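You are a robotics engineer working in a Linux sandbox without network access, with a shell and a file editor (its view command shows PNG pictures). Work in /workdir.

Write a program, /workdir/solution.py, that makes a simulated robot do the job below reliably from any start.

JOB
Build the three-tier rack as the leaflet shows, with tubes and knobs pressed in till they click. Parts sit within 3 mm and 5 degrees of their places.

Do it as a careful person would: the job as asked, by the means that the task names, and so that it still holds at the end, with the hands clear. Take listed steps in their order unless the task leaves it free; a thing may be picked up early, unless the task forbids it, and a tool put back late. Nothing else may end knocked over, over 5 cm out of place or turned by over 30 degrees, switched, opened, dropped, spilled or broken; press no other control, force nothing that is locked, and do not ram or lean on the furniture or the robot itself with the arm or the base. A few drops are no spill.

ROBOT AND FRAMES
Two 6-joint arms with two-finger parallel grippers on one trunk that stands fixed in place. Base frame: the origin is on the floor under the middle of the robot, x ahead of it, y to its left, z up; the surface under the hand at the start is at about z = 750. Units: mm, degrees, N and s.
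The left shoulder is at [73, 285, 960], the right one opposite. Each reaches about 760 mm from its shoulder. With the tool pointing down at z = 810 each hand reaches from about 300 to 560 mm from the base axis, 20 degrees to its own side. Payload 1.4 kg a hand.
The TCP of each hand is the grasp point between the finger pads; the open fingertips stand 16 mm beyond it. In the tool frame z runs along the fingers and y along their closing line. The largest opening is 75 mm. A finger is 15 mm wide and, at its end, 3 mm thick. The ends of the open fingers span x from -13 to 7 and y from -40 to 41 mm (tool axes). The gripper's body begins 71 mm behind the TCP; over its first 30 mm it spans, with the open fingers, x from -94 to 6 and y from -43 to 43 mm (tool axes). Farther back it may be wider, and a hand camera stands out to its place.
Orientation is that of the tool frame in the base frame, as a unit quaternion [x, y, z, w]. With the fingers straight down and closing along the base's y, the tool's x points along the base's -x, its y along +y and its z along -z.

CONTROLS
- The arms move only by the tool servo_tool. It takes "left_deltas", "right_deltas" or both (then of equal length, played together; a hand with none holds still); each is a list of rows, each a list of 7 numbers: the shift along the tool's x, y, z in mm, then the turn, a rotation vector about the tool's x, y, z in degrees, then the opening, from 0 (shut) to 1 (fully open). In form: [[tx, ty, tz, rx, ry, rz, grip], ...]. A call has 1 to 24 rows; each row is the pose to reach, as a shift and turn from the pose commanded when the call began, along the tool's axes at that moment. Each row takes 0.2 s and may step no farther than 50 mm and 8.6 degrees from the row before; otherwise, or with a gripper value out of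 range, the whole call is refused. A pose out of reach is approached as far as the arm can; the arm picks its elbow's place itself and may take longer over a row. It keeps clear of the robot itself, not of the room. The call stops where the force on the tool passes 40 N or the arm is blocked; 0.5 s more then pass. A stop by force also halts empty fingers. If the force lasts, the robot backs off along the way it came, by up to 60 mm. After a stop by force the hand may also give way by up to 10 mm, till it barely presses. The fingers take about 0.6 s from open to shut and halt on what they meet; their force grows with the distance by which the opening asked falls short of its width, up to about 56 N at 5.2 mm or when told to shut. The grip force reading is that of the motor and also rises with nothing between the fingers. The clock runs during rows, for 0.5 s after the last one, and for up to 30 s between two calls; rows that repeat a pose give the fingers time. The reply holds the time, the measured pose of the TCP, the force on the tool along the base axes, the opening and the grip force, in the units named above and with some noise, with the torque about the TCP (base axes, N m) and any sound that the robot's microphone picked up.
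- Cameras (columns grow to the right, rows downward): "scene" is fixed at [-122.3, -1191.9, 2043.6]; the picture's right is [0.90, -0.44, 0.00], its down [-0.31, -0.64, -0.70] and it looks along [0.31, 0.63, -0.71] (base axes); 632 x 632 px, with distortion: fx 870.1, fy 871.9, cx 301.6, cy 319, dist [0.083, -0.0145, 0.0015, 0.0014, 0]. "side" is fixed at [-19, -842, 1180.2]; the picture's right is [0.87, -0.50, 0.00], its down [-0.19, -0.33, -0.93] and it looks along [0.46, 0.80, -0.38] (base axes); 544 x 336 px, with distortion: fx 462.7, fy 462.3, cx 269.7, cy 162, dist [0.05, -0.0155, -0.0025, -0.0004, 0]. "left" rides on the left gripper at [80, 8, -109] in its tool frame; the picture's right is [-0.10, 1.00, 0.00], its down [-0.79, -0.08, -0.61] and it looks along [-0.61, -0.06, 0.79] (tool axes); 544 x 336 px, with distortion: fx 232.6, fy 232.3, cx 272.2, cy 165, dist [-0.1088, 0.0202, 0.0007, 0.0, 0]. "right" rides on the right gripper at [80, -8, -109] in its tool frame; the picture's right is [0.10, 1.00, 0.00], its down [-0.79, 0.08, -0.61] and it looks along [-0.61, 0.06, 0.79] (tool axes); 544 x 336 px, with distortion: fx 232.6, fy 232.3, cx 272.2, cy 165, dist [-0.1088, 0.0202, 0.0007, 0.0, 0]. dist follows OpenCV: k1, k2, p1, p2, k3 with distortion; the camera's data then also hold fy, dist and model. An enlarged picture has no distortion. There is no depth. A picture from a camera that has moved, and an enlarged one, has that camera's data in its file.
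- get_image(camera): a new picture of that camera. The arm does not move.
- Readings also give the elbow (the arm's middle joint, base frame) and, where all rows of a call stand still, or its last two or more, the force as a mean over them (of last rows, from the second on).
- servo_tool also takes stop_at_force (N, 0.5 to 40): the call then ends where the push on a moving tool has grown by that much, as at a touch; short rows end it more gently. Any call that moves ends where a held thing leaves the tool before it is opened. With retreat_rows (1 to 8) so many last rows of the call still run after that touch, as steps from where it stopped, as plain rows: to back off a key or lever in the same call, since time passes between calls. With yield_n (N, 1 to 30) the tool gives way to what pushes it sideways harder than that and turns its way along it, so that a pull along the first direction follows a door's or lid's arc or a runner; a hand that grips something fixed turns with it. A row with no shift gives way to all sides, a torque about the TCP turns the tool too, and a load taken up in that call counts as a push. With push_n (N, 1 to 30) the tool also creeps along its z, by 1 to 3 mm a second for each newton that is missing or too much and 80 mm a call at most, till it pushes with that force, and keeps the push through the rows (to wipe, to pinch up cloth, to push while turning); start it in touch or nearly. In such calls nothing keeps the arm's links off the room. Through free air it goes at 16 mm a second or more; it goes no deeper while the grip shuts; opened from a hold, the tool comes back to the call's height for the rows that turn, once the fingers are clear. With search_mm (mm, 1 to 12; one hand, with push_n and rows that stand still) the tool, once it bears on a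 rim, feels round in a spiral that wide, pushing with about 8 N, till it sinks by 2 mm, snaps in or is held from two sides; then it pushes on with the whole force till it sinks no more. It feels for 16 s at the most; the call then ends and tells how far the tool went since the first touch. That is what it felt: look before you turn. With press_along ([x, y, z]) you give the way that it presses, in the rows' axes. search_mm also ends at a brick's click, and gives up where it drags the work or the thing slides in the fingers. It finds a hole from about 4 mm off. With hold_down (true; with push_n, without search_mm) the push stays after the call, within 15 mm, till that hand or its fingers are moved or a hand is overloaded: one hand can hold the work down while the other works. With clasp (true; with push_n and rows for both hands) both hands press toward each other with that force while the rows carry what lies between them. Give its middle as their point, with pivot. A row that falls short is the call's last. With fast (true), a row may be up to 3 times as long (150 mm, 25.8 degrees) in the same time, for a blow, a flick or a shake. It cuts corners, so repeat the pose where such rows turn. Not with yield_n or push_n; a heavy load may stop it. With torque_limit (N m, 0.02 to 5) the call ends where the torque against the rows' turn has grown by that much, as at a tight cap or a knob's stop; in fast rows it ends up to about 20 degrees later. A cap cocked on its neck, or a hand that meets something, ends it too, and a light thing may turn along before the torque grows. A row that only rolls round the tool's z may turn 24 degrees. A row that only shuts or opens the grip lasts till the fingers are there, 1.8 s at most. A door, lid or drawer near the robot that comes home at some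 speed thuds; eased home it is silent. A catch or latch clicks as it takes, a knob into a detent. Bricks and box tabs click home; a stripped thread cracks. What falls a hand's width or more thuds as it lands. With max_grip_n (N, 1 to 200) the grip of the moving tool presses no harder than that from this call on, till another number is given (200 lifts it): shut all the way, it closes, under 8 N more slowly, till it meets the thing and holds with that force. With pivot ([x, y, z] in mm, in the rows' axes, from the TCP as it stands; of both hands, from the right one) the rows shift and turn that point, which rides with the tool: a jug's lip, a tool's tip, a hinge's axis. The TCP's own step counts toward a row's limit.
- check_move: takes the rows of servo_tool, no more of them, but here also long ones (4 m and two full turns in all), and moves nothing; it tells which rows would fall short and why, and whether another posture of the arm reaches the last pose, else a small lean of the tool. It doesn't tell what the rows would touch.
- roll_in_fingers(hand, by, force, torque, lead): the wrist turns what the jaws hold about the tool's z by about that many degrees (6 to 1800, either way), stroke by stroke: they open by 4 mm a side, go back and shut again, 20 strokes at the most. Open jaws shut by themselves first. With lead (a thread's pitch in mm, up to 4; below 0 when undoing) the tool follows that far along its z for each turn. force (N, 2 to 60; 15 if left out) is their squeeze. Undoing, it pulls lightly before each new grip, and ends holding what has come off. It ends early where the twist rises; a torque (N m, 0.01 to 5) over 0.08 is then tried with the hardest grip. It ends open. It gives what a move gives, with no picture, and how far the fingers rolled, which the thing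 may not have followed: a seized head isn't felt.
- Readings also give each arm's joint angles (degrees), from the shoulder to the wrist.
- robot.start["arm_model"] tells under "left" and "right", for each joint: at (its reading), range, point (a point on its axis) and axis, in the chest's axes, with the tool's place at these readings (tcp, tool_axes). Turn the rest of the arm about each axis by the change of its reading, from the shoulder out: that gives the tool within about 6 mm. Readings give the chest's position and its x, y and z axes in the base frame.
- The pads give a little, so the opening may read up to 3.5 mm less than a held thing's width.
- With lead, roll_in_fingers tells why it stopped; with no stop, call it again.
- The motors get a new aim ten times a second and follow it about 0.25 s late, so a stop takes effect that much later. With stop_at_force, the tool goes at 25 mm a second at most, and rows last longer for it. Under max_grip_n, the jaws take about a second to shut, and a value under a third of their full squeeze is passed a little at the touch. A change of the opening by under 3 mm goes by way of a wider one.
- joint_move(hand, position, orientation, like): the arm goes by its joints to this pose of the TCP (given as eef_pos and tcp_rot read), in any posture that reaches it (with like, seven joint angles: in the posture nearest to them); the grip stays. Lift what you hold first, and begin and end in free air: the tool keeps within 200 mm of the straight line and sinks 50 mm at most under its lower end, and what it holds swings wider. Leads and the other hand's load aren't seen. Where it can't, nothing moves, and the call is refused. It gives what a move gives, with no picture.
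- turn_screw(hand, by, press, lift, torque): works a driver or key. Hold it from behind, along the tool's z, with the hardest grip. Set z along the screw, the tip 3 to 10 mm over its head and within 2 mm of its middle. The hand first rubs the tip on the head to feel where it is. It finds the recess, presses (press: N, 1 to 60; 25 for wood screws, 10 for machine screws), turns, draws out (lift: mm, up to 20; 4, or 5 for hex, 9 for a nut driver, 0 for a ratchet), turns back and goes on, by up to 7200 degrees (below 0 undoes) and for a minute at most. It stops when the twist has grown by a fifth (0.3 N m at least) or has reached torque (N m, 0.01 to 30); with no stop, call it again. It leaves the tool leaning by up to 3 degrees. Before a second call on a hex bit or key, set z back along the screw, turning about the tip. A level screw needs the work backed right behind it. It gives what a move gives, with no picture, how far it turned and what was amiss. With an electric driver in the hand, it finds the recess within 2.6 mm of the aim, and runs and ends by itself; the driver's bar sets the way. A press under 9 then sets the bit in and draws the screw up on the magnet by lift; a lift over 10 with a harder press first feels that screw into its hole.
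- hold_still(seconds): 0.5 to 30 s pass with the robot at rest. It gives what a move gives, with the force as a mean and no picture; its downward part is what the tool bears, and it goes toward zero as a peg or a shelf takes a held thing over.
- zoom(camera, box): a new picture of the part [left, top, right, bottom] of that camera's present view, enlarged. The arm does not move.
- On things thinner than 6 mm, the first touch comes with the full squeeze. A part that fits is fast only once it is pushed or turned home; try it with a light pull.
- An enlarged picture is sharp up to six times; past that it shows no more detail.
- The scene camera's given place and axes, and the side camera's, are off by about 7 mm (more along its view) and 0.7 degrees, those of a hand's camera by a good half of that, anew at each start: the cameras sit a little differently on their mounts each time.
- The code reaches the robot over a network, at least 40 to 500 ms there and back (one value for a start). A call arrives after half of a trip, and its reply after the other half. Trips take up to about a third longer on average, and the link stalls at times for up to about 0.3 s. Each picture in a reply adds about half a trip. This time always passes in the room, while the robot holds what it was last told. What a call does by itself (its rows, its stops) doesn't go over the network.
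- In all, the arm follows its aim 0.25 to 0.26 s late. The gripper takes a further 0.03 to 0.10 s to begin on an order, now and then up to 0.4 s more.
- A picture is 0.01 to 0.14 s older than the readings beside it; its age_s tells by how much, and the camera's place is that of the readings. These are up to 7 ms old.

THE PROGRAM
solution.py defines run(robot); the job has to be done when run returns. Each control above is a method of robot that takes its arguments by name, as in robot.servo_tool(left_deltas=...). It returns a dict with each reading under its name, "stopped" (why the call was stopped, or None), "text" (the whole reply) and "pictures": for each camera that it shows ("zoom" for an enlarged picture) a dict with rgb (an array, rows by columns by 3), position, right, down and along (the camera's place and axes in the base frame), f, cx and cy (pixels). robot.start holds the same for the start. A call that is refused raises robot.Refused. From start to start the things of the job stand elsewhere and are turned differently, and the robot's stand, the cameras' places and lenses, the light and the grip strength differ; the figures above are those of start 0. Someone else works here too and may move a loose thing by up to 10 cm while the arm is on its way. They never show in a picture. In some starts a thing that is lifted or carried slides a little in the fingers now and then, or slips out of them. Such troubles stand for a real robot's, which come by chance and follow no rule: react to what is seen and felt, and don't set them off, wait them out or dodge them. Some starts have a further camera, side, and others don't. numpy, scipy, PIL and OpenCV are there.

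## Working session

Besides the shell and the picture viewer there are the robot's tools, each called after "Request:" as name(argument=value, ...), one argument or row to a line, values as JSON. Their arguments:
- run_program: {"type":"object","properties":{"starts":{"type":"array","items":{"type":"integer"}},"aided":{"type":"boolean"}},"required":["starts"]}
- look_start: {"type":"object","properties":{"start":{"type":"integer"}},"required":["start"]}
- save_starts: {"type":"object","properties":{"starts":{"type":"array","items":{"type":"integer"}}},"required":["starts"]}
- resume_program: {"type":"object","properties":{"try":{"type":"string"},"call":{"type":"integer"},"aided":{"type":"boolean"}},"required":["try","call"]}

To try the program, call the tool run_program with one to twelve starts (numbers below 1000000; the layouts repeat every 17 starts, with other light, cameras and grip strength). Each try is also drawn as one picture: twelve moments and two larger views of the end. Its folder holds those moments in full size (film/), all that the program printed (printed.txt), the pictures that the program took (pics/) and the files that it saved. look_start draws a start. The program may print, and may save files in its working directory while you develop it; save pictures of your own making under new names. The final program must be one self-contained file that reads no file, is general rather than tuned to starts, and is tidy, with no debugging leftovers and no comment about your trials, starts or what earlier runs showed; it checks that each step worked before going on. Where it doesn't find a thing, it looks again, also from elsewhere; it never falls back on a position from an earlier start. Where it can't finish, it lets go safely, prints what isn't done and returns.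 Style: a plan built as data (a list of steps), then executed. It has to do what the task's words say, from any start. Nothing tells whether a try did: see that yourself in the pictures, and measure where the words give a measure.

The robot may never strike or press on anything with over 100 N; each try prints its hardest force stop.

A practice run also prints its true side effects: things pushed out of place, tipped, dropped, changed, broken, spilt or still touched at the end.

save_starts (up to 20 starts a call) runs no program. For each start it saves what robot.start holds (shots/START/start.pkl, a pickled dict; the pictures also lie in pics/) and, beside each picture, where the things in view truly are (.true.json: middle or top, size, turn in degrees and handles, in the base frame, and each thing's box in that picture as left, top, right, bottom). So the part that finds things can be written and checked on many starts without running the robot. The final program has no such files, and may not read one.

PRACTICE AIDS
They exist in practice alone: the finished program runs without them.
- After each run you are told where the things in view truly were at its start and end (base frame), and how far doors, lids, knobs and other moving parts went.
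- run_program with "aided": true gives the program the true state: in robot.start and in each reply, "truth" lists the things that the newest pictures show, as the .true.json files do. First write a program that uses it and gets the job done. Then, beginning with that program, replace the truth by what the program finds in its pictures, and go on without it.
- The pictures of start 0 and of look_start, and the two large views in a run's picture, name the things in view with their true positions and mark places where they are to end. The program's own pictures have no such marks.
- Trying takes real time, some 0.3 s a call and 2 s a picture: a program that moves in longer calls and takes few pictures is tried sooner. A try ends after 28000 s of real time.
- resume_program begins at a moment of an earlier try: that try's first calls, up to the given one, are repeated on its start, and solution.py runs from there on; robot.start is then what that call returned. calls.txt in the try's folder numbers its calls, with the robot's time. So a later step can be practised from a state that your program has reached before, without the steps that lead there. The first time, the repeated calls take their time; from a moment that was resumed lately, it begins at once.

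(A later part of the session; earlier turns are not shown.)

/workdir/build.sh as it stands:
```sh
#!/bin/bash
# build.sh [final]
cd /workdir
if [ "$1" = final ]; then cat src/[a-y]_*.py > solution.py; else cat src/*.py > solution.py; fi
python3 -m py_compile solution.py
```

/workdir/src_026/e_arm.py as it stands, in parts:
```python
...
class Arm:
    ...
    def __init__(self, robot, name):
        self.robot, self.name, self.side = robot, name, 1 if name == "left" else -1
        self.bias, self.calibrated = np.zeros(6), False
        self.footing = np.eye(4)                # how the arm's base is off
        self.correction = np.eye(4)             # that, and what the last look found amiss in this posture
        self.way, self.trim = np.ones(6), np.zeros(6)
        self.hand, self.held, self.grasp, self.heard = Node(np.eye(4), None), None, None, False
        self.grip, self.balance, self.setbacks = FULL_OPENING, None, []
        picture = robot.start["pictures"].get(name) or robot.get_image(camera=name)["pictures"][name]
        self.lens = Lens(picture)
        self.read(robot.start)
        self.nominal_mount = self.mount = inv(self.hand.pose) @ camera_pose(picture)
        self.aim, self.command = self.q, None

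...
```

View /tmp/w/a.png

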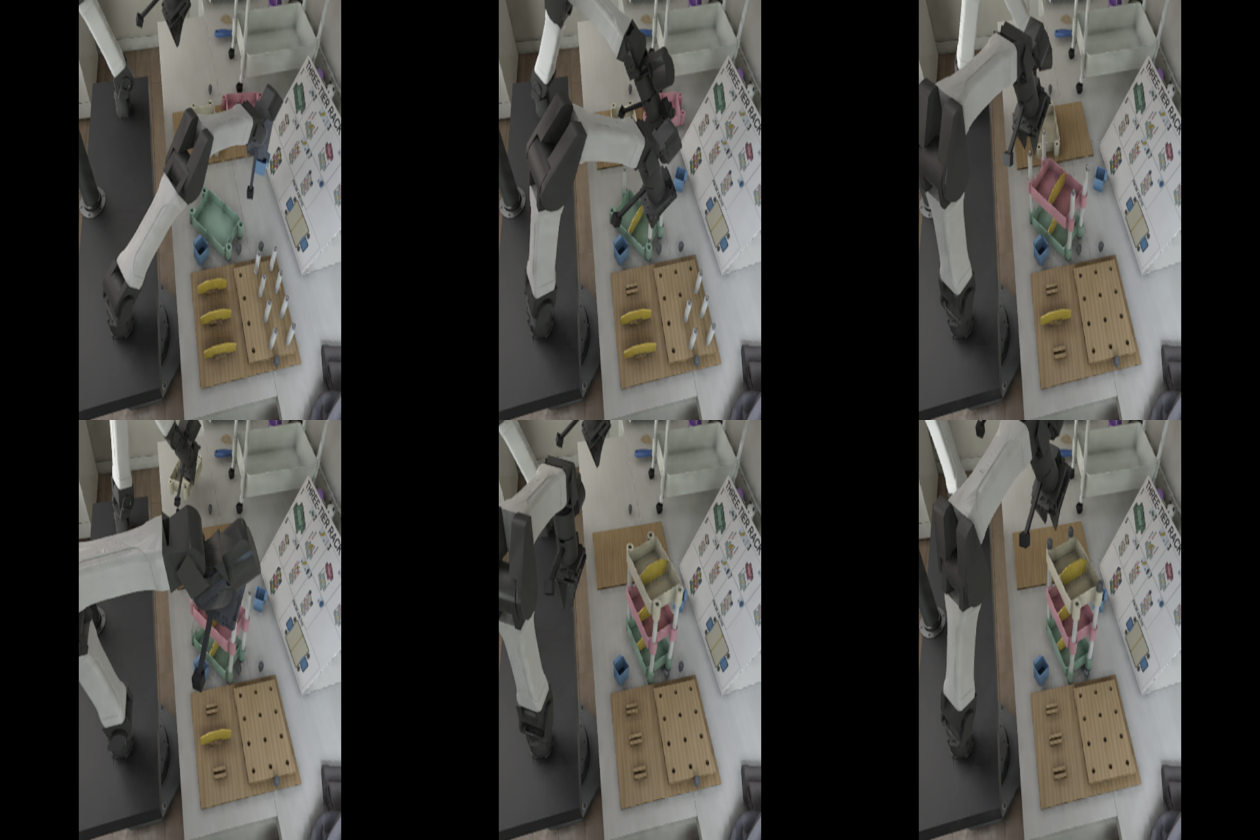

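```bash
cd /workdir/runs/026_start89; ls pics | sed -n 9,14p; ls pics | grep png | tail -2; awk '$2>820 && $2<1300' calls.txt | awk '{printf "%s:%d:%s ",$1,$2,substr($4,1,1)}' | cut -c1-3500; cat pics/$(ls pics | grep json | sed -n 300p) | cut -c1-600
```

```text
001_left.json
001_left.png
002_right.json
002_right.png
005_left.json
005_left.png
998_zoom.png
999_zoom.png
576:820:s 577:821:s 578:822:s 579:824:s 580:824:z 581:825:z 582:829:s 583:830:s 584:830:z 585:832:s 586:834:s 587:835:s 588:836:s 589:836:z 590:837:s 591:839:s 592:840:s 593:842:s 594:843:z 595:846:s 596:852:s 597:853:s 598:856:s 599:856:z 600:856:z 601:869:s 602:870:s 603:870:z 604:870:z 605:872:s 606:873:s 607:873:z 608:874:z 609:875:s 610:876:s 611:876:z 612:877:z 613:878:s 614:879:s 615:879:z 616:880:z 617:881:s 618:882:s 619:883:z 620:883:z 621:885:s 622:885:z 623:885:z 624:887:s 625:888:s 626:889:s 627:889:z 628:890:z 629:892:s 630:893:s 631:893:z 632:893:z 633:896:s 634:897:s 635:897:z 636:897:z 637:900:s 638:901:s 639:901:z 640:901:z 641:903:s 642:904:s 643:904:z 644:905:z 645:907:s 646:907:z 647:908:z 648:910:s 649:911:s 650:912:s 651:913:z 652:913:z 653:915:s 654:916:s 655:917:z 656:917:z 657:919:s 658:920:s 659:920:z 660:921:z 661:923:s 662:924:j 663:925:s 664:927:s 665:929:s 666:930:s 667:934:s 668:934:z 669:934:z 670:949:g 671:950:z 672:952:z 673:954:z 674:957:s 675:958:s 676:958:z 677:958:z 678:972:g 679:973:z 680:975:z 681:977:z 682:980:s 683:981:s 684:981:z 685:981:z 686:996:g 687:997:z 688:999:z 689:1001:z 690:1003:s 691:1005:s 692:1005:z 693:1005:z 694:1019:g 695:1020:z 696:1022:z 697:1024:z 698:1031:s 699:1034:s 700:1035:z 701:1037:s 702:1038:s 703:1040:s 704:1041:s 705:1043:s 706:1045:s 707:1045:z 708:1048:s 709:1049:s 710:1049:z 711:1051:s 712:1053:s 713:1053:z 714:1055:s 715:1056:s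 716:1057:s 717:1060:s 718:1060:z 719:1067:s 720:1070:s 721:1072:s 722:1072:z 723:1073:z 724:1086:g 725:1087:z 726:1089:s 727:1091:s 728:1092:z 729:1092:z 730:1094:s 731:1095:s 732:1095:z 733:1096:z 734:1097:s 735:1099:s 736:1099:z 737:1099:z 738:1101:s 739:1102:s 740:1103:z 741:1103:z 742:1104:s 743:1106:s 744:1106:z 745:1106:z 746:1109:s 747:1109:z 748:1109:z 749:1111:s 750:1111:z 751:1111:z 752:1113:s 753:1113:z 754:1114:z 755:1116:s 756:1117:s 757:1119:s 758:1119:z 759:1119:z 760:1123:s 761:1124:s 762:1124:z 763:1126:s 764:1127:s 765:1129:s 766:1129:z 767:1130:s 768:1132:s 769:1133:s 770:1135:s 771:1135:z 772:1139:s 773:1143:s 774:1146:s 775:1146:z 776:1147:z 777:1148:s 778:1150:s 779:1150:z 780:1150:z 781:1151:s 782:1153:s 783:1153:z 784:1154:z 785:1156:s 786:1156:z 787:1156:z 788:1159:s 789:1159:s 790:1161:s 791:1161:z 792:1162:z 793:1163:s 794:1164:s 795:1165:z 796:1165:z 797:1167:s 798:1168:z 799:1168:z 800:1170:s 801:1171:z 802:1171:z 803:1173:s 804:1174:s 805:1176:s 806:1176:z 807:1176:z 808:1203:s 809:1203:g 810:1204:z 811:1212:s 812:1212:g 813:1218:s 814:1220:s 815:1220:g 816:1221:z 817:1221:z 818:1227:s 819:1227:g 820:1227:z 821:1234:s 822:1235:g 823:1235:z 824:1235:z 825:1236:z 826:1238:z 827:1238:z 828:1239:z 829:1241:s 830:1241:g 831:1244:z 832:1247:s 833:1249:s 834:1249:g 835:1253:z 836:1253:z 837:1257:s 838:1258:g 839:1258:z 840:1266:s 841:1266:g 842:1276:s 843:1276:g 844:1277:z 845:1280:z 846:1283:s 847:1283:g 848:1283:z 849:1284:z 850:1286:z 851:1286:z 852:1288:s 853:1288:g 854:1292:z 855:1292:z 856:1292:z 857:1295:s 858:1297:s 859:1297:g 
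{"position": [378.3, -332.8, 1076.0], "right": [-0.0316, 0.9981, -0.0544], "down": [0.6499, 0.0619, 0.7575], "along": [0.7594, -0.0114, -0.6505], "f": 920.1, "cx": -357.7, "cy": 736.4, "age_s": 0.02}
```

```bash
cd /workdir; cat > pm.py <<'EOF'
"""pm.py RUN callnos... : montage of a run's own pictures -> /tmp/w/a.png"""
import sys,glob,cv2,numpy as np
ims=[]
for n in sys.argv[2:]:
    f=glob.glob(f'/workdir/runs/{sys.argv[1]}/pics/{int(n):03d}_*.png')[0]
    im=cv2.resize((255*(cv2.imread(f)/255)**.6).astype(np.uint8),(400,247));cv2.putText(im,n,(4,16),0,.55,(0,255,255),1);ims.append(im)
while len(ims)%4:ims.append(0*ims[0])
cv2.imwrite('/tmp/w/a.png',np.vstack([np.hstack(ims[i:i+4]) for i in range(0,len(ims),4)]))
EOF
python3 pm.py 026_start89 594 599 600 603 604 611 612 622 623 631 632 646 647 659 660 668 669 670 722 723
```

```text
Traceback (most recent call last):
  File "/workdir/pm.py", line 5, in <module>
    f=glob.glob(f'/workdir/runs/{sys.argv[1]}/pics/{int(n):03d}_*.png')[0]
      ~~~~~~~~~~~~~~~~~~~~~~~~~~~~~~~~~~~~~~~~~~~~~~~~~~~~~~~~~~~~~~~~~^^^
IndexError: list index out of range
```

View /tmp/w/a.png

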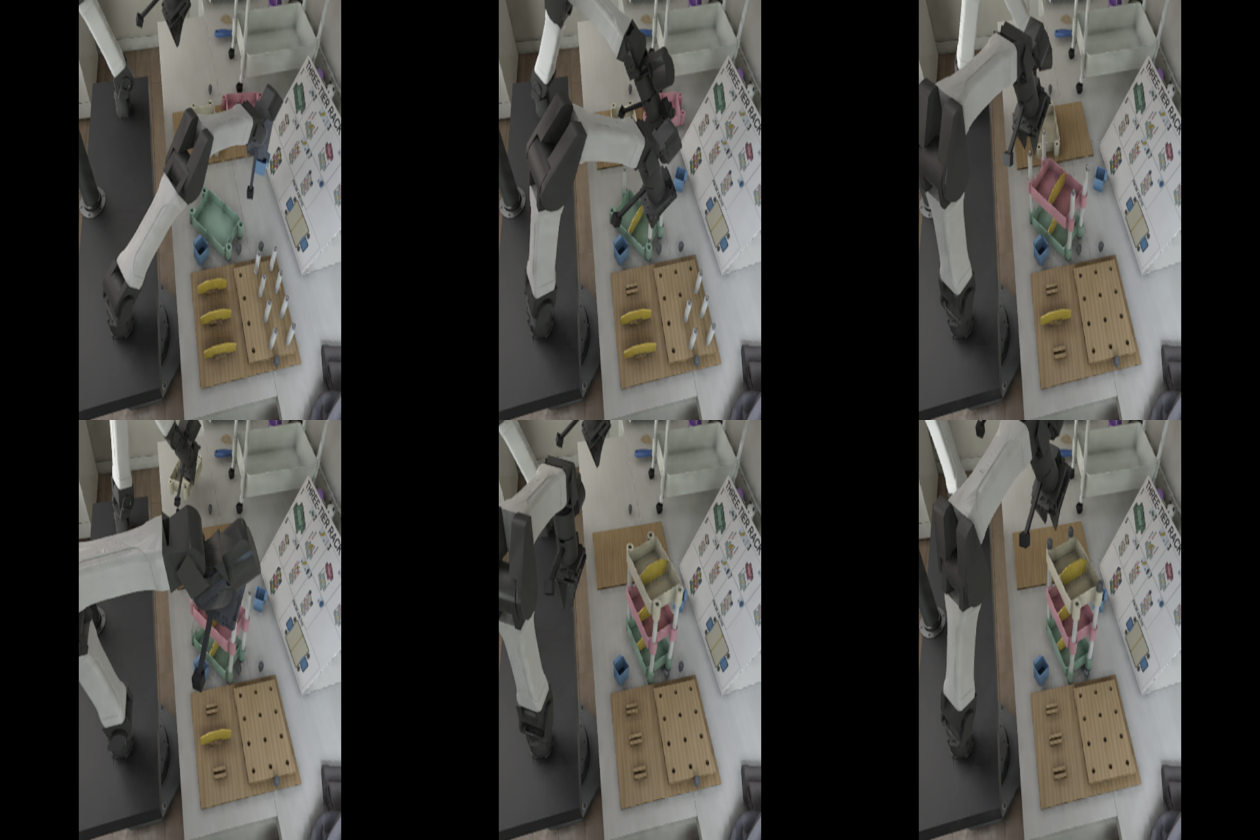

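```bash
cd /workdir; ls runs/026_start89/pics | grep png | awk -F_ '$1>=590 && $1<=730' | sed 's/_zoom.png/z/;s/.png//' | tr '\n' ' '; cat runs/026_start89/calls.txt | sed -n 594,600p
```

```text
595z 596z 599z 604z 610z 614z 615z 618z 619z 621z 622z 629z 630z 633z 639z 644z 649z 650z 653z 654z 657z 658z 661z 662z 665z 666z 670z 671z 673z 674z 678z 679z 682z 683z 686z 687z 690z 691z 694z 695z 697z 698z 702z 703z 706z 707z 710z 711z 720z 721z 722_right 723z 724z 725z 728z 729z 730_right 594 843.0 s zoom
595 846.7 s servo_tool
596 852.4 s servo_tool
597 853.3 s servo_tool
598 856.0 s servo_tool
599 856.2 s zoom
600 856.5 s zoom
```

```bash
cd /workdir; cat > pm.py <<'EOF'
"""pm.py RUN callnos... : montage of a run's own pictures -> /tmp/w/a.png"""
import sys,glob,os,cv2,numpy as np
d=f'/workdir/runs/{sys.argv[1]}'
calls=[l.split()[0] for l in open(d+'/calls.txt') if l.split()[-1] in('zoom','get_image')]
files=sorted((f for f in glob.glob(d+'/pics/*.png') if not os.path.basename(f).startswith('000_')),key=lambda f:int(os.path.basename(f).split('_')[0]))
print(len(calls),len(files));F=dict(zip(calls,files));ims=[]
for n in sys.argv[2:]:
    im=cv2.resize((255*(cv2.imread(F[n])/255)**.6).astype(np.uint8),(400,247));cv2.putText(im,n+' '+os.path.basename(F[n]),(4,16),0,.55,(0,255,255),1);ims.append(im)
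while len(ims)%4:ims.append(0*ims[0])
cv2.imwrite('/tmp/w/a.png',np.vstack([np.hstack(ims[i:i+4]) for i in range(0,len(ims),4)]))
EOF
python3 pm.py 026_start89 594 599 600 603 604 611 612 622 623 631 632 646 647 659 660 668 669 670 722 723
```

```text
1255 1255
```

View /tmp/w/a.png

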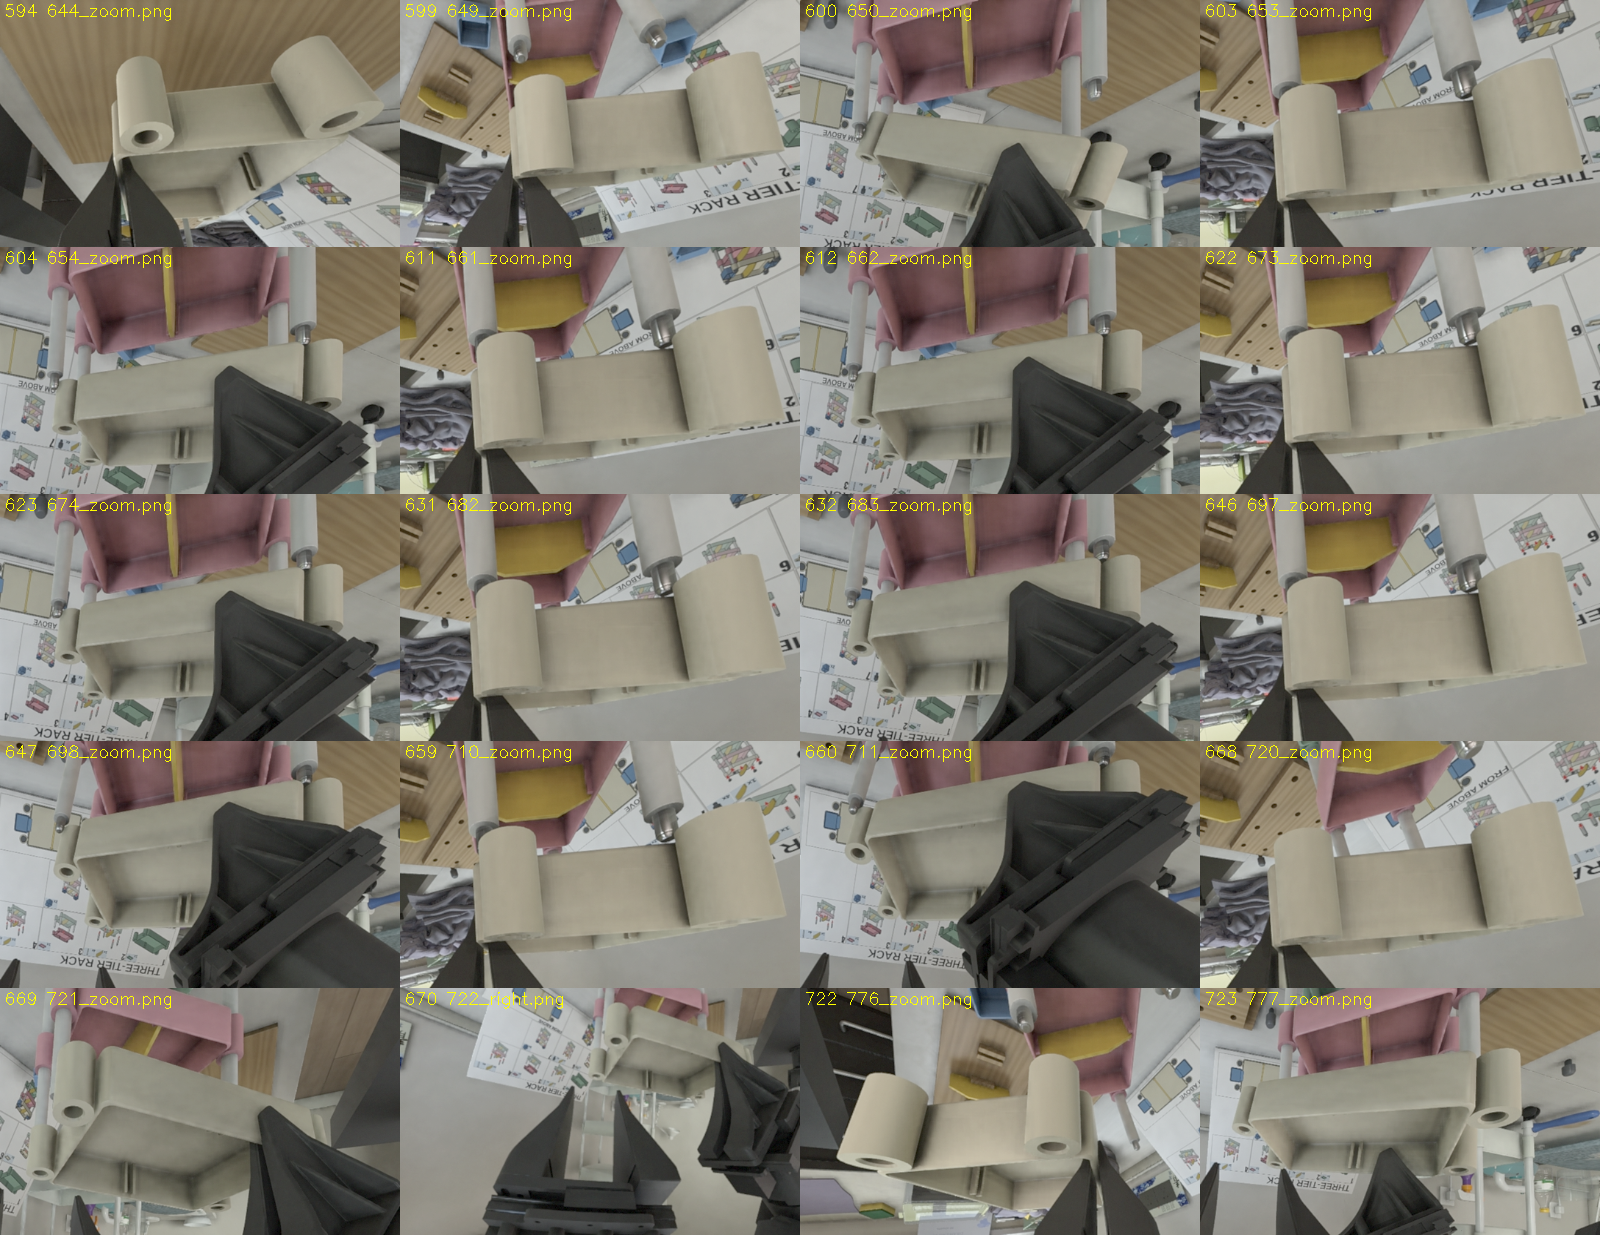

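```bash
cd /workdir; cp solution.py final_026.py; ./build.sh
```

```text
(no output)
```

Request:
run_program(
  starts=[89,95,96,98,99,101],
)

```text
start 89: the program ran to its end; ended at 1215 s after 869 calls; force stops 0; side effects: none; picture: runs/027_start89/film.png
truly, at the start (base frame, mm): green bottom tray middle [504.0, -7.0, 773.0], turned -71.0 degrees; pink middle tray middle [590.0, 317.0, 777.0], turned -6.0 degrees; cream top tray middle [400.0, 265.0, 777.0], turned -90.0 degrees; hanging cup middle [356.0, 41.0, 774.0], turned 42.0 degrees; hanging cup middle [248.0, 165.0, 780.0], turned 61.0 degrees; tray divider middle [345.0, -230.0, 781.0], turned -90.0 degrees; tray divider middle [345.0, -300.0, 781.0], turned -90.0 degrees; tray divider middle [345.0, -370.0, 781.0], turned -90.0 degrees; rack tube middle [560.0, -216.0, 808.0], turned 90.0 degrees; rack tube middle [560.0, -272.0, 808.0], turned 90.0 degrees; rack tube middle [560.0, -328.0, 808.0], turned 90.0 degrees; rack tube middle [560.0, -384.0, 808.0], turned 90.0 degrees; rack tube middle [505.0, -216.0, 808.0], turned 90.0 degrees; rack tube middle [505.0, -272.0, 808.0], turned 90.0 degrees; rack tube middle [505.0, -328.0, 808.0], turned 90.0 degrees; rack tube middle [505.0, -384.0, 808.0], turned 90.0 degrees
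truly, at the end (base frame, mm): green bottom tray middle [340.0, 3.0, 773.0], turned -45.0 degrees; pink middle tray middle [340.0, 3.0, 890.0], turned -45.0 degrees; cream top tray middle [340.0, 4.0, 1003.0], turned -45.0 degrees; hanging cup middle [404.0, -62.0, 1000.0], turned 135.0 degrees; hanging cup middle [275.0, 69.0, 1000.0], turned -45.0 degrees; tray divider middle [341.0, 4.0, 785.0], turned -45.0 degrees; tray divider middle [340.0, 4.0, 1011.0], turned -45.0 degrees; tray divider middle [340.0, 4.0, 898.0], turned -45.0 degrees; rack tube middle [428.0, -30.0, 833.0], turned 105.0 degrees; rack tube middle [373.0, -85.0, 833.0], turned 125.0 degrees; rack tube middle [428.0, -30.0, 946.0], turned 125.0 degrees; rack tube middle [372.0, -85.0, 946.0], turned 125.0 degrees; rack tube middle [307.0, 91.0, 833.0], turned 124.0 degrees; rack tube middle [252.0, 36.0, 833.0], turned 145.0 degrees; rack tube middle [307.0, 91.0, 946.0], turned 145.0 degrees; rack tube middle [252.0, 36.0, 946.0], turned 145.0 degrees
The rack is built.
step 24 calls 869 sim 1215s cpu 129s mem 272

start 95: the program ran to its end; ended at 1098 s after 838 calls; force stops 0; side effects: none; picture: runs/027_start95/film.png
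truly, at the start (base frame, mm): green bottom tray middle [407.0, 21.0, 773.0], turned 80.0 degrees; pink middle tray middle [535.0, 309.0, 777.0], turned -99.0 degrees; cream top tray middle [399.0, 294.0, 777.0], turned -92.0 degrees; hanging cup middle [239.0, 380.0, 777.0], turned 171.0 degrees; hanging cup middle [269.0, 127.0, 774.0], turned -74.0 degrees; tray divider middle [345.0, -180.0, 781.0], turned -90.0 degrees; tray divider middle [345.0, -250.0, 781.0], turned -90.0 degrees; tray divider middle [345.0, -320.0, 781.0], turned -90.0 degrees; rack tube middle [560.0, -166.0, 808.0], turned 90.0 degrees; rack tube middle [560.0, -222.0, 808.0], turned 90.0 degrees; rack tube middle [560.0, -278.0, 808.0], turned 90.0 degrees; rack tube middle [560.0, -334.0, 808.0], turned 90.0 degrees; rack tube middle [505.0, -166.0, 808.0], turned 90.0 degrees; rack tube middle [505.0, -222.0, 808.0], turned 90.0 degrees; rack tube middle [505.0, -278.0, 808.0], turned 90.0 degrees; rack tube middle [505.0, -334.0, 808.0], turned 90.0 degrees
truly, at the end (base frame, mm): green bottom tray middle [337.0, 23.0, 773.0], turned 150.0 degrees; pink middle tray middle [337.0, 23.0, 890.0], turned 150.0 degrees; cream top tray middle [337.0, 22.0, 1003.0], turned 150.0 degrees; hanging cup middle [416.0, -23.0, 1000.0], turned 150.0 degrees; hanging cup middle [257.0, 69.0, 1000.0], turned -30.0 degrees; tray divider middle [337.0, 24.0, 898.0], turned -30.0 degrees; tray divider middle [338.0, 24.0, 785.0], turned -30.0 degrees; tray divider middle [337.0, 23.0, 1011.0], turned -30.0 degrees; rack tube middle [283.0, 99.0, 833.0], turned 139.0 degrees; rack tube middle [244.0, 32.0, 833.0], turned 160.0 degrees; rack tube middle [282.0, 99.0, 946.0], turned 160.0 degrees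; rack tube middle [243.0, 32.0, 946.0], turned 160.0 degrees; rack tube middle [431.0, 14.0, 833.0], turned 100.0 degrees; rack tube middle [392.0, -53.0, 833.0], turned 99.0 degrees; rack tube middle [431.0, 14.0, 946.0], turned 120.0 degrees; rack tube middle [392.0, -53.0, 946.0], turned 120.0 degrees
The rack is built.
step 24 calls 838 sim 1098s cpu 99s mem 297

start 96: the program ran to its end; ended at 1073 s after 812 calls; force stops 0; side effects: none; picture: runs/027_start96/film.png
truly, at the start (base frame, mm): green bottom tray middle [419.0, -27.0, 773.0], turned -139.0 degrees; pink middle tray middle [530.0, 255.0, 777.0], turned -91.0 degrees; cream top tray middle [390.0, 257.0, 777.0], turned -91.0 degrees; hanging cup middle [397.0, 420.0, 774.0], turned -174.0 degrees; hanging cup middle [260.0, 57.0, 774.0], turned -105.0 degrees; tray divider middle [345.0, -230.0, 781.0], turned -90.0 degrees; tray divider middle [345.0, -300.0, 781.0], turned -90.0 degrees; tray divider middle [345.0, -370.0, 781.0], turned -90.0 degrees; rack tube middle [560.0, -216.0, 808.0], turned 90.0 degrees; rack tube middle [560.0, -272.0, 808.0], turned 90.0 degrees; rack tube middle [560.0, -328.0, 808.0], turned 90.0 degrees; rack tube middle [560.0, -384.0, 808.0], turned 90.0 degrees; rack tube middle [505.0, -216.0, 808.0], turned 90.0 degrees; rack tube middle [505.0, -272.0, 808.0], turned 90.0 degrees; rack tube middle [505.0, -328.0, 808.0], turned 90.0 degrees; rack tube middle [505.0, -384.0, 808.0], turned 90.0 degrees
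truly, at the end (base frame, mm): green bottom tray middle [339.0, -6.0, 773.0], turned 135.0 degrees; pink middle tray middle [338.0, -6.0, 890.0], turned -45.0 degrees; cream top tray middle [338.0, -6.0, 1003.0], turned -45.0 degrees; hanging cup middle [404.0, -70.0, 1000.0], turned 135.0 degrees; hanging cup middle [273.0, 59.0, 1000.0], turned -45.0 degrees; tray divider middle [337.0, -6.0, 1011.0], turned -45.0 degrees; tray divider middle [339.0, -5.0, 785.0], turned -45.0 degrees; tray divider middle [338.0, -5.0, 898.0], turned -45.0 degrees; rack tube middle [427.0, -39.0, 833.0], turned 125.0 degrees; rack tube middle [372.0, -94.0, 833.0], turned 125.0 degrees; rack tube middle [426.0, -39.0, 946.0], turned 125.0 degrees; rack tube middle [371.0, -94.0, 946.0], turned 145.0 degrees; rack tube middle [306.0, 82.0, 833.0], turned 124.0 degrees; rack tube middle [251.0, 27.0, 833.0], turned 165.0 degrees; rack tube middle [305.0, 82.0, 946.0], turned 145.0 degrees; rack tube middle [250.0, 27.0, 946.0], turned -174.0 degrees
The rack is built.
step 24 calls 812 sim 1073s cpu 90s mem 269

start 98: the program ran to its end; ended at 1252 s after 913 calls; force stops 0; side effects: none; picture: runs/027_start98/film.png
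truly, at the start (base frame, mm): green bottom tray middle [354.0, -37.0, 773.0], turned -178.0 degrees; pink middle tray middle [534.0, 339.0, 777.0], turned -92.0 degrees; cream top tray middle [394.0, 344.0, 777.0], turned -92.0 degrees; hanging cup middle [278.0, 79.0, 774.0], turned -92.0 degrees; hanging cup middle [545.0, -5.0, 774.0], turned 34.0 degrees; tray divider middle [345.0, -180.0, 781.0], turned -90.0 degrees; tray divider middle [345.0, -250.0, 781.0], turned -90.0 degrees; tray divider middle [345.0, -320.0, 781.0], turned -90.0 degrees; rack tube middle [560.0, -166.0, 808.0], turned 90.0 degrees; rack tube middle [560.0, -222.0, 808.0], turned 90.0 degrees; rack tube middle [560.0, -278.0, 808.0], turned 90.0 degrees; rack tube middle [560.0, -334.0, 808.0], turned 90.0 degrees; rack tube middle [505.0, -166.0, 808.0], turned 90.0 degrees; rack tube middle [505.0, -222.0, 808.0], turned 90.0 degrees; rack tube middle [505.0, -278.0, 808.0], turned 90.0 degrees; rack tube middle [505.0, -334.0, 808.0], turned 90.0 degrees
truly, at the end (base frame, mm): green bottom tray middle [340.0, 1.0, 773.0], turned 135.0 degrees; pink middle tray middle [339.0, 1.0, 890.0], turned 135.0 degrees; cream top tray middle [339.0, 0.0, 1003.0], turned 135.0 degrees; hanging cup middle [403.0, -65.0, 1000.0], turned 135.0 degrees; hanging cup middle [274.0, 65.0, 1000.0], turned -45.0 degrees; tray divider middle [340.0, 1.0, 898.0], turned -45.0 degrees; tray divider middle [339.0, 1.0, 1011.0], turned -45.0 degrees; tray divider middle [340.0, 1.0, 785.0], turned -45.0 degrees; rack tube middle [252.0, 34.0, 833.0], turned 125.0 degrees; rack tube middle [373.0, -87.0, 833.0], turned 125.0 degrees; rack tube middle [427.0, -32.0, 946.0], turned 125.0 degrees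; rack tube middle [372.0, -87.0, 946.0], turned 125.0 degrees; rack tube middle [307.0, 89.0, 833.0], turned 124.0 degrees; rack tube middle [428.0, -32.0, 833.0], turned 105.0 degrees; rack tube middle [307.0, 89.0, 946.0], turned 145.0 degrees; rack tube middle [251.0, 34.0, 946.0], turned 145.0 degrees
Starting over: the divider is not between the fingers
Starting over: the cup is not between the fingers
The rack is built.
step 24 calls 913 sim 1251s cpu 125s mem 266

start 99: the program ran to its end; ended at 1083 s after 861 calls; force stops 0; side effects: none; picture: runs/027_start99/film.png
truly, at the start (base frame, mm): green bottom tray middle [482.0, 51.0, 773.0], turned 179.0 degrees; pink middle tray middle [536.0, 381.0, 777.0], turned 176.0 degrees; cream top tray middle [348.0, 399.0, 777.0], turned 87.0 degrees; hanging cup middle [318.0, -9.0, 774.0], turned -82.0 degrees; hanging cup middle [282.0, 180.0, 779.0], turned -53.0 degrees; tray divider middle [295.0, -180.0, 781.0], turned -90.0 degrees; tray divider middle [295.0, -250.0, 781.0], turned -90.0 degrees; tray divider middle [295.0, -320.0, 781.0], turned -90.0 degrees; rack tube middle [510.0, -166.0, 808.0], turned 90.0 degrees; rack tube middle [510.0, -222.0, 808.0], turned 90.0 degrees; rack tube middle [510.0, -278.0, 808.0], turned 90.0 degrees; rack tube middle [510.0, -334.0, 808.0], turned 90.0 degrees; rack tube middle [455.0, -166.0, 808.0], turned 90.0 degrees; rack tube middle [455.0, -222.0, 808.0], turned 90.0 degrees; rack tube middle [455.0, -278.0, 808.0], turned 90.0 degrees; rack tube middle [455.0, -334.0, 808.0], turned 90.0 degrees
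truly, at the end (base frame, mm): green bottom tray middle [319.0, -8.0, 773.0], turned 150.0 degrees; pink middle tray middle [318.0, -8.0, 890.0], turned 150.0 degrees; cream top tray middle [317.0, -9.0, 1003.0], turned -30.0 degrees; hanging cup middle [238.0, 38.0, 1000.0], turned -30.0 degrees; hanging cup middle [397.0, -54.0, 1000.0], turned 150.0 degrees; tray divider middle [317.0, -8.0, 1011.0], turned -30.0 degrees; tray divider middle [319.0, -8.0, 785.0], turned -30.0 degrees; tray divider middle [318.0, -8.0, 898.0], turned -30.0 degrees; rack tube middle [264.0, 69.0, 833.0], turned 139.0 degrees; rack tube middle [225.0, 2.0, 833.0], turned 119.0 degrees; rack tube middle [264.0, 69.0, 946.0], turned 159.0 degrees; rack tube middle [225.0, 1.0, 946.0], turned 160.0 degrees; rack tube middle [412.0, -17.0, 833.0], turned 100.0 degrees; rack tube middle [373.0, -85.0, 833.0], turned 100.0 degrees; rack tube middle [412.0, -18.0, 946.0], turned 120.0 degrees; rack tube middle [372.0, -85.0, 946.0], turned 120.0 degrees
The rack is built.
step 24 calls 861 sim 1083s cpu 137s mem 262

start 101: the program ran to its end; ended at 1131 s after 840 calls; force stops 0; side effects: none; picture: runs/027_start101/film.png
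truly, at the start (base frame, mm): green bottom tray middle [392.0, 27.0, 773.0], turned -100.0 degrees; pink middle tray middle [616.0, 358.0, 776.0], turned -13.0 degrees; cream top tray middle [402.0, 321.0, 777.0], turned -89.0 degrees; hanging cup middle [269.0, 395.0, 782.0], turned -169.0 degrees; hanging cup middle [273.0, 155.0, 774.0], turned -120.0 degrees; tray divider middle [345.0, -180.0, 781.0], turned -90.0 degrees; tray divider middle [345.0, -250.0, 781.0], turned -90.0 degrees; tray divider middle [345.0, -320.0, 781.0], turned -90.0 degrees; rack tube middle [560.0, -166.0, 808.0], turned 90.0 degrees; rack tube middle [560.0, -222.0, 808.0], turned 90.0 degrees; rack tube middle [560.0, -278.0, 808.0], turned 90.0 degrees; rack tube middle [560.0, -334.0, 808.0], turned 90.0 degrees; rack tube middle [505.0, -166.0, 808.0], turned 90.0 degrees; rack tube middle [505.0, -222.0, 808.0], turned 90.0 degrees; rack tube middle [505.0, -278.0, 808.0], turned 90.0 degrees; rack tube middle [505.0, -334.0, 808.0], turned 90.0 degrees
truly, at the end (base frame, mm): green bottom tray middle [360.0, 2.0, 773.0], turned -45.0 degrees; pink middle tray middle [360.0, 2.0, 890.0], turned -45.0 degrees; cream top tray middle [359.0, 2.0, 1003.0], turned 135.0 degrees; hanging cup middle [424.0, -63.0, 1000.0], turned 135.0 degrees; hanging cup middle [293.0, 66.0, 1000.0], turned -45.0 degrees; tray divider middle [361.0, 3.0, 785.0], turned -45.0 degrees; tray divider middle [359.0, 3.0, 1011.0], turned -45.0 degrees; tray divider middle [360.0, 3.0, 898.0], turned -45.0 degrees; rack tube middle [327.0, 90.0, 833.0], turned 125.0 degrees; rack tube middle [394.0, -86.0, 833.0], turned 125.0 degrees; rack tube middle [326.0, 90.0, 946.0], turned 145.0 degrees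; rack tube middle [272.0, 35.0, 946.0], turned 145.0 degrees; rack tube middle [448.0, -30.0, 833.0], turned 105.0 degrees; rack tube middle [272.0, 35.0, 833.0], turned 125.0 degrees; rack tube middle [448.0, -30.0, 946.0], turned 126.0 degrees; rack tube middle [393.0, -85.0, 946.0], turned 125.0 degrees
Starting over: the fingers did not close on the cup
The rack is built.
step 24 calls 840 sim 1131s cpu 122s mem 289
```

```bash
cd /workdir; for r in runs/027_*; do echo $r snaps $(grep -c "HEARD.*snap" $r/log.txt); grep -E "TROUBLE|LEANT|STOP [^N]|HEARD [^Ns]|EXAMINED" $r/log.txt | cut -c1-170; done; grep -n -A28 "STEP 16" runs/027_start89/log.txt | cut -c1-230; grep -E "^.{0,14}(bias|site)" runs/027_start89/log.txt | tail -2 | cut -c1-250; cat runs/026_start89/pics/649_zoom.json
```

```text
runs/027_start101 snaps 12
[126 173s] TROUBLE Trouble('the fingers did not close on the cup') lay_ready|carry_out|pick|lift
runs/027_start89 snaps 12
runs/027_start95 snaps 12
runs/027_start96 snaps 12
runs/027_start98 snaps 12
[204 327s] TROUBLE Trouble('the divider is not between the fingers') fill_seat|carry_out|pick
[844 1152s] TROUBLE Trouble('the cup is not between the fingers') fill_seat|carry_out|pick
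runs/027_start99 snaps 12
483:[583 826s] ======== STEP 16 fill_seat cream tray 1
484-[583 826s] PICK cream tray at [ 399.4  261.8  776.8] left cost 2.2 pick [ 346.   233.1  783.3] hd -90 lean 26 place [ 323.2  -56.4 1009. ] hd -45 lean 26 seat
485-[584 830s] travel left [ 345.6  234.1  847.8] hd -89 lean 26 miss [ 0.4 -1.1  0.5]
486-[585 831s] grip left 24 23.7 miss [ 0.5 -1.2  0.6 -0.2 -0.1 -0.4]
487-[586 831s]   fit290 r0 0.07s s0.8 cream 0.66[0.67/293] [ 396.8  266.5  795.4] col 0.67
488-[589 835s]   fit291 r0 0.06s s1.1 cream 0.64[0.65/265] [ 397.6  265.4  795. ] col 0.56
489-[591 838s] grip left 0 2.7 miss [-0.8  0.4 -0.6  0.   0.1 -0. ]
490-[594 842s]   fit292 r0 0.07s s2.2 cream 0.66[0.67/212] [ 395.4  269.7  860.4] col 0.39
491-[594 842s] picked True open 2.7 inhand [-1.8 -0.4 -2.1 -0.9  0.5  1.4]
492-[595 846s] travel right [ 292.6 -370.7 1000.8] hd -15 lean 25 miss [-0.2  1.8  0.1]
493-[596 851s] travel left [ 323.9  -55.9 1041.6] hd -44 lean 26 miss [ 1.  -1.6  2.2]
494-[597 855s] travel right [ 167.4 -118.6 1124.7] hd 67 lean 46 miss [ 0.1  1.6  1.5]
495-[599 855s]   fit293 r0 0.37s s2.7 cream 0.63[0.63/219, 0.63/411] tube 0.84[0.90/55] tube 0.87[0.94/53] tube 0.68[0.71/100] tube 0.63[0.66/75] pink 0.68[0.69/362] [  342.8     0.   1053.3] col 0.53
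496-[599 855s]   fit294 r1 0.37s s3.2 cream 0.67[0.72/223, 0.65/412] tube 0.84[0.90/55] tube 0.87[0.94/53] tube 0.67[0.69/100] tube 0.63[0.66/75] pink 0.68[0.69/362] [ 342.1   -0.1 1053.5] col 0.54
497-[599 855s]   fit295 r0 0.38s s2.0 cream 0.63[0.62/220, 0.65/408] tube 0.84[0.90/55] tube 0.87[0.94/53] tube 0.67[0.69/100] tube 0.64[0.67/75] pink 0.68[0.69/362] [  342.7     0.3  1053.7] col 0.54
498-[599 855s]   fit296 r0 0.77s s1.3 cream 0.30[0.45/234, 0.20/345] tube 0.84[0.90/55] tube 0.52[0.54/88] tube 0.69[0.72/100] tube 0.64[0.67/75] pink 0.68[0.69/362] [ 342.7   -2.1 1062.6] col 0.64
499-[599 855s]   fit297 r0 0.89s s1.9 cream 0.46[0.70/221, 0.33/403] tube 0.81[0.86/59] tube 0.85[0.91/56] tube 0.67[0.69/100] tube 0.64[0.67/75] pink 0.68[0.69/362] [  342.2     0.5  1056.1] col 0.52
500-[599 855s]   fit298 r1 0.51s s1.5 cream 0.67[0.73/223, 0.65/411] tube 0.84[0.90/55] tube 0.87[0.94/53] tube 0.67[0.69/100] tube 0.64[0.67/75] pink 0.68[0.69/362] [  341.9     0.1  1053.8] col 0.54
501-[599 855s] watch 2 [[-3.6  1.6 30.4] [-2.3  1.6 31.6] [-3.6 -1.5 30.6] [-2.2 -1.4 31.8]] rot [-0.9  0.1  1. ] miss [ 1.7 -1.7  2.2] inhand [ 3.  -0.2  0.2 -0.1 -0.  -0.1] aim [ 0.  0.]
502-[603 862s]   fit299 r0 0.31s s0.4 cream 0.68[0.77/222, 0.63/419] tube 0.81[0.89/41] tube 0.86[0.94/41] tube 0.76[0.79/90] tube 0.71[0.76/63] pink 0.68[0.68/361] [  340.      3.3  1036.9] col 0.54
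503-[603 862s] watch 2 [[ 1.3 -0.3 15.5] [ 1.4 -0.3 15.5] [ 1.3 -0.6 13.5] [ 1.5 -0.6 13.5]] rot [-0.  -0.7  0.1] miss [ 0.4 -1.   1.4] inhand [ 3.2 -0.2  0.4 -0.1 -0.1 -0.2] aim [ 0.  0.]
504-[607 865s]   fit300 r0 0.31s s0.3 cream 0.66[0.74/222, 0.62/421] tube 0.76[0.84/43] tube 0.86[0.94/42] tube 0.69[0.71/95] tube 0.62[0.66/69] pink 0.67[0.68/361] [  339.9     2.9  1039. ] col 0.59
505-[607 865s] watch 2 [[ 0.7 -0.1 16.7] [ 0.5 -0.1 16.4] [ 0.7  0.3 16.8] [ 0.5  0.3 16.6]] rot [ 0.2  0.1 -0.1] miss [ 0.9 -0.5 -0.7] inhand [ 3.2 -0.2  0.3 -0.1 -0.1 -0.2] aim [ 0.  0.]
506-[610 868s]   fit301 r0 0.31s s0.3 cream 0.70[0.73/222, 0.68/416] tube 0.76[0.85/32] tube 0.85[0.96/31] tube 0.85[0.90/72] tube 0.60[0.65/49] pink 0.68[0.69/360] [  339.7     2.5  1027.4] col 0.57
507-[610 868s] watch 2 [[ 0.2  0.4  4.8] [ 0.2  0.4  4.7] [ 0.2  0.3  5.3] [ 0.2  0.3  5.2]] rot [ 0.1  0.2  0. ] miss [ 0.8 -0.  -0.5] inhand [ 3.3 -0.1  0.5  0.  -0.1 -0.2] aim [ 0.  0.]
508-[613 870s]   fit302 r0 0.34s s0.3 cream 0.67[0.68/221, 0.66/412] tube 0.77[0.87/30] tube 0.83[0.95/28] tube 0.92[0.98/59] tube 0.74[0.82/40] pink 0.66[0.67/360] [  339.5     2.8  1023.8] col 0.59
509-[613 870s] watch 2 [[ 0.2  0.4  0.6] [ 0.3  0.4  0.4] [ 0.2  0.2  2.7] [ 0.3  0.2  2.5]] rot [ 0.1  0.7  0.1] miss [ 0.4 -0.4 -3.5] inhand [ 3.3 -0.2  0.4  0.  -0.1 -0.2] aim [ 0.  0.]
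510-[616 872s]   fit303 r0 0.33s s0.3 cream 0.66[0.68/221, 0.66/412] tube 0.77[0.87/30] tube 0.83[0.95/28] tube 0.87[0.93/59] tube 0.79[0.86/40] pink 0.68[0.69/360] [  339.5     2.8  1023.9] col 0.61
511-[616 872s] watch 2 [[ 0.2  0.4  0.6] [ 0.3  0.4  0.4] [ 0.2  0.1  2.6] [ 0.3  0.1  2.5]] rot [ 0.1  0.7  0.1] miss [ 0.5 -0.2 -4. ] inhand [ 3.3 -0.2  0.4  0.  -0.1 -0.2] aim [ 0.  0.]
[35 50s] bias [-0.0, 0.2, 0.5, 0.2, 0.4, 2.6, 0.5, 0.2, -0.1, 0.2, -0.4] [-0.3, 0.0, 0.0, 0.0, -2.4, 0.8, 0.5, -7.1, 0.4, -0.5, 0.0] [ 1.7  2.   1.3  1.4  0.6  1.2  1.3  1.6  0.8  1.8  1.   1.4] [503.6  -7.8 796. ]
[85 112s] site [ 340.    0.  796.] 135.0
{"position": [254.8, 24.8, 1111.6], "right": [0.7974, 0.6009, 0.0556], "down": [0.2333, -0.3921, 0.8899], "along": [0.5565, -0.6966, -0.4528], "f": 276.9, "cx": 156.9, "cy": 231.2, "age_s": 0.03}
```

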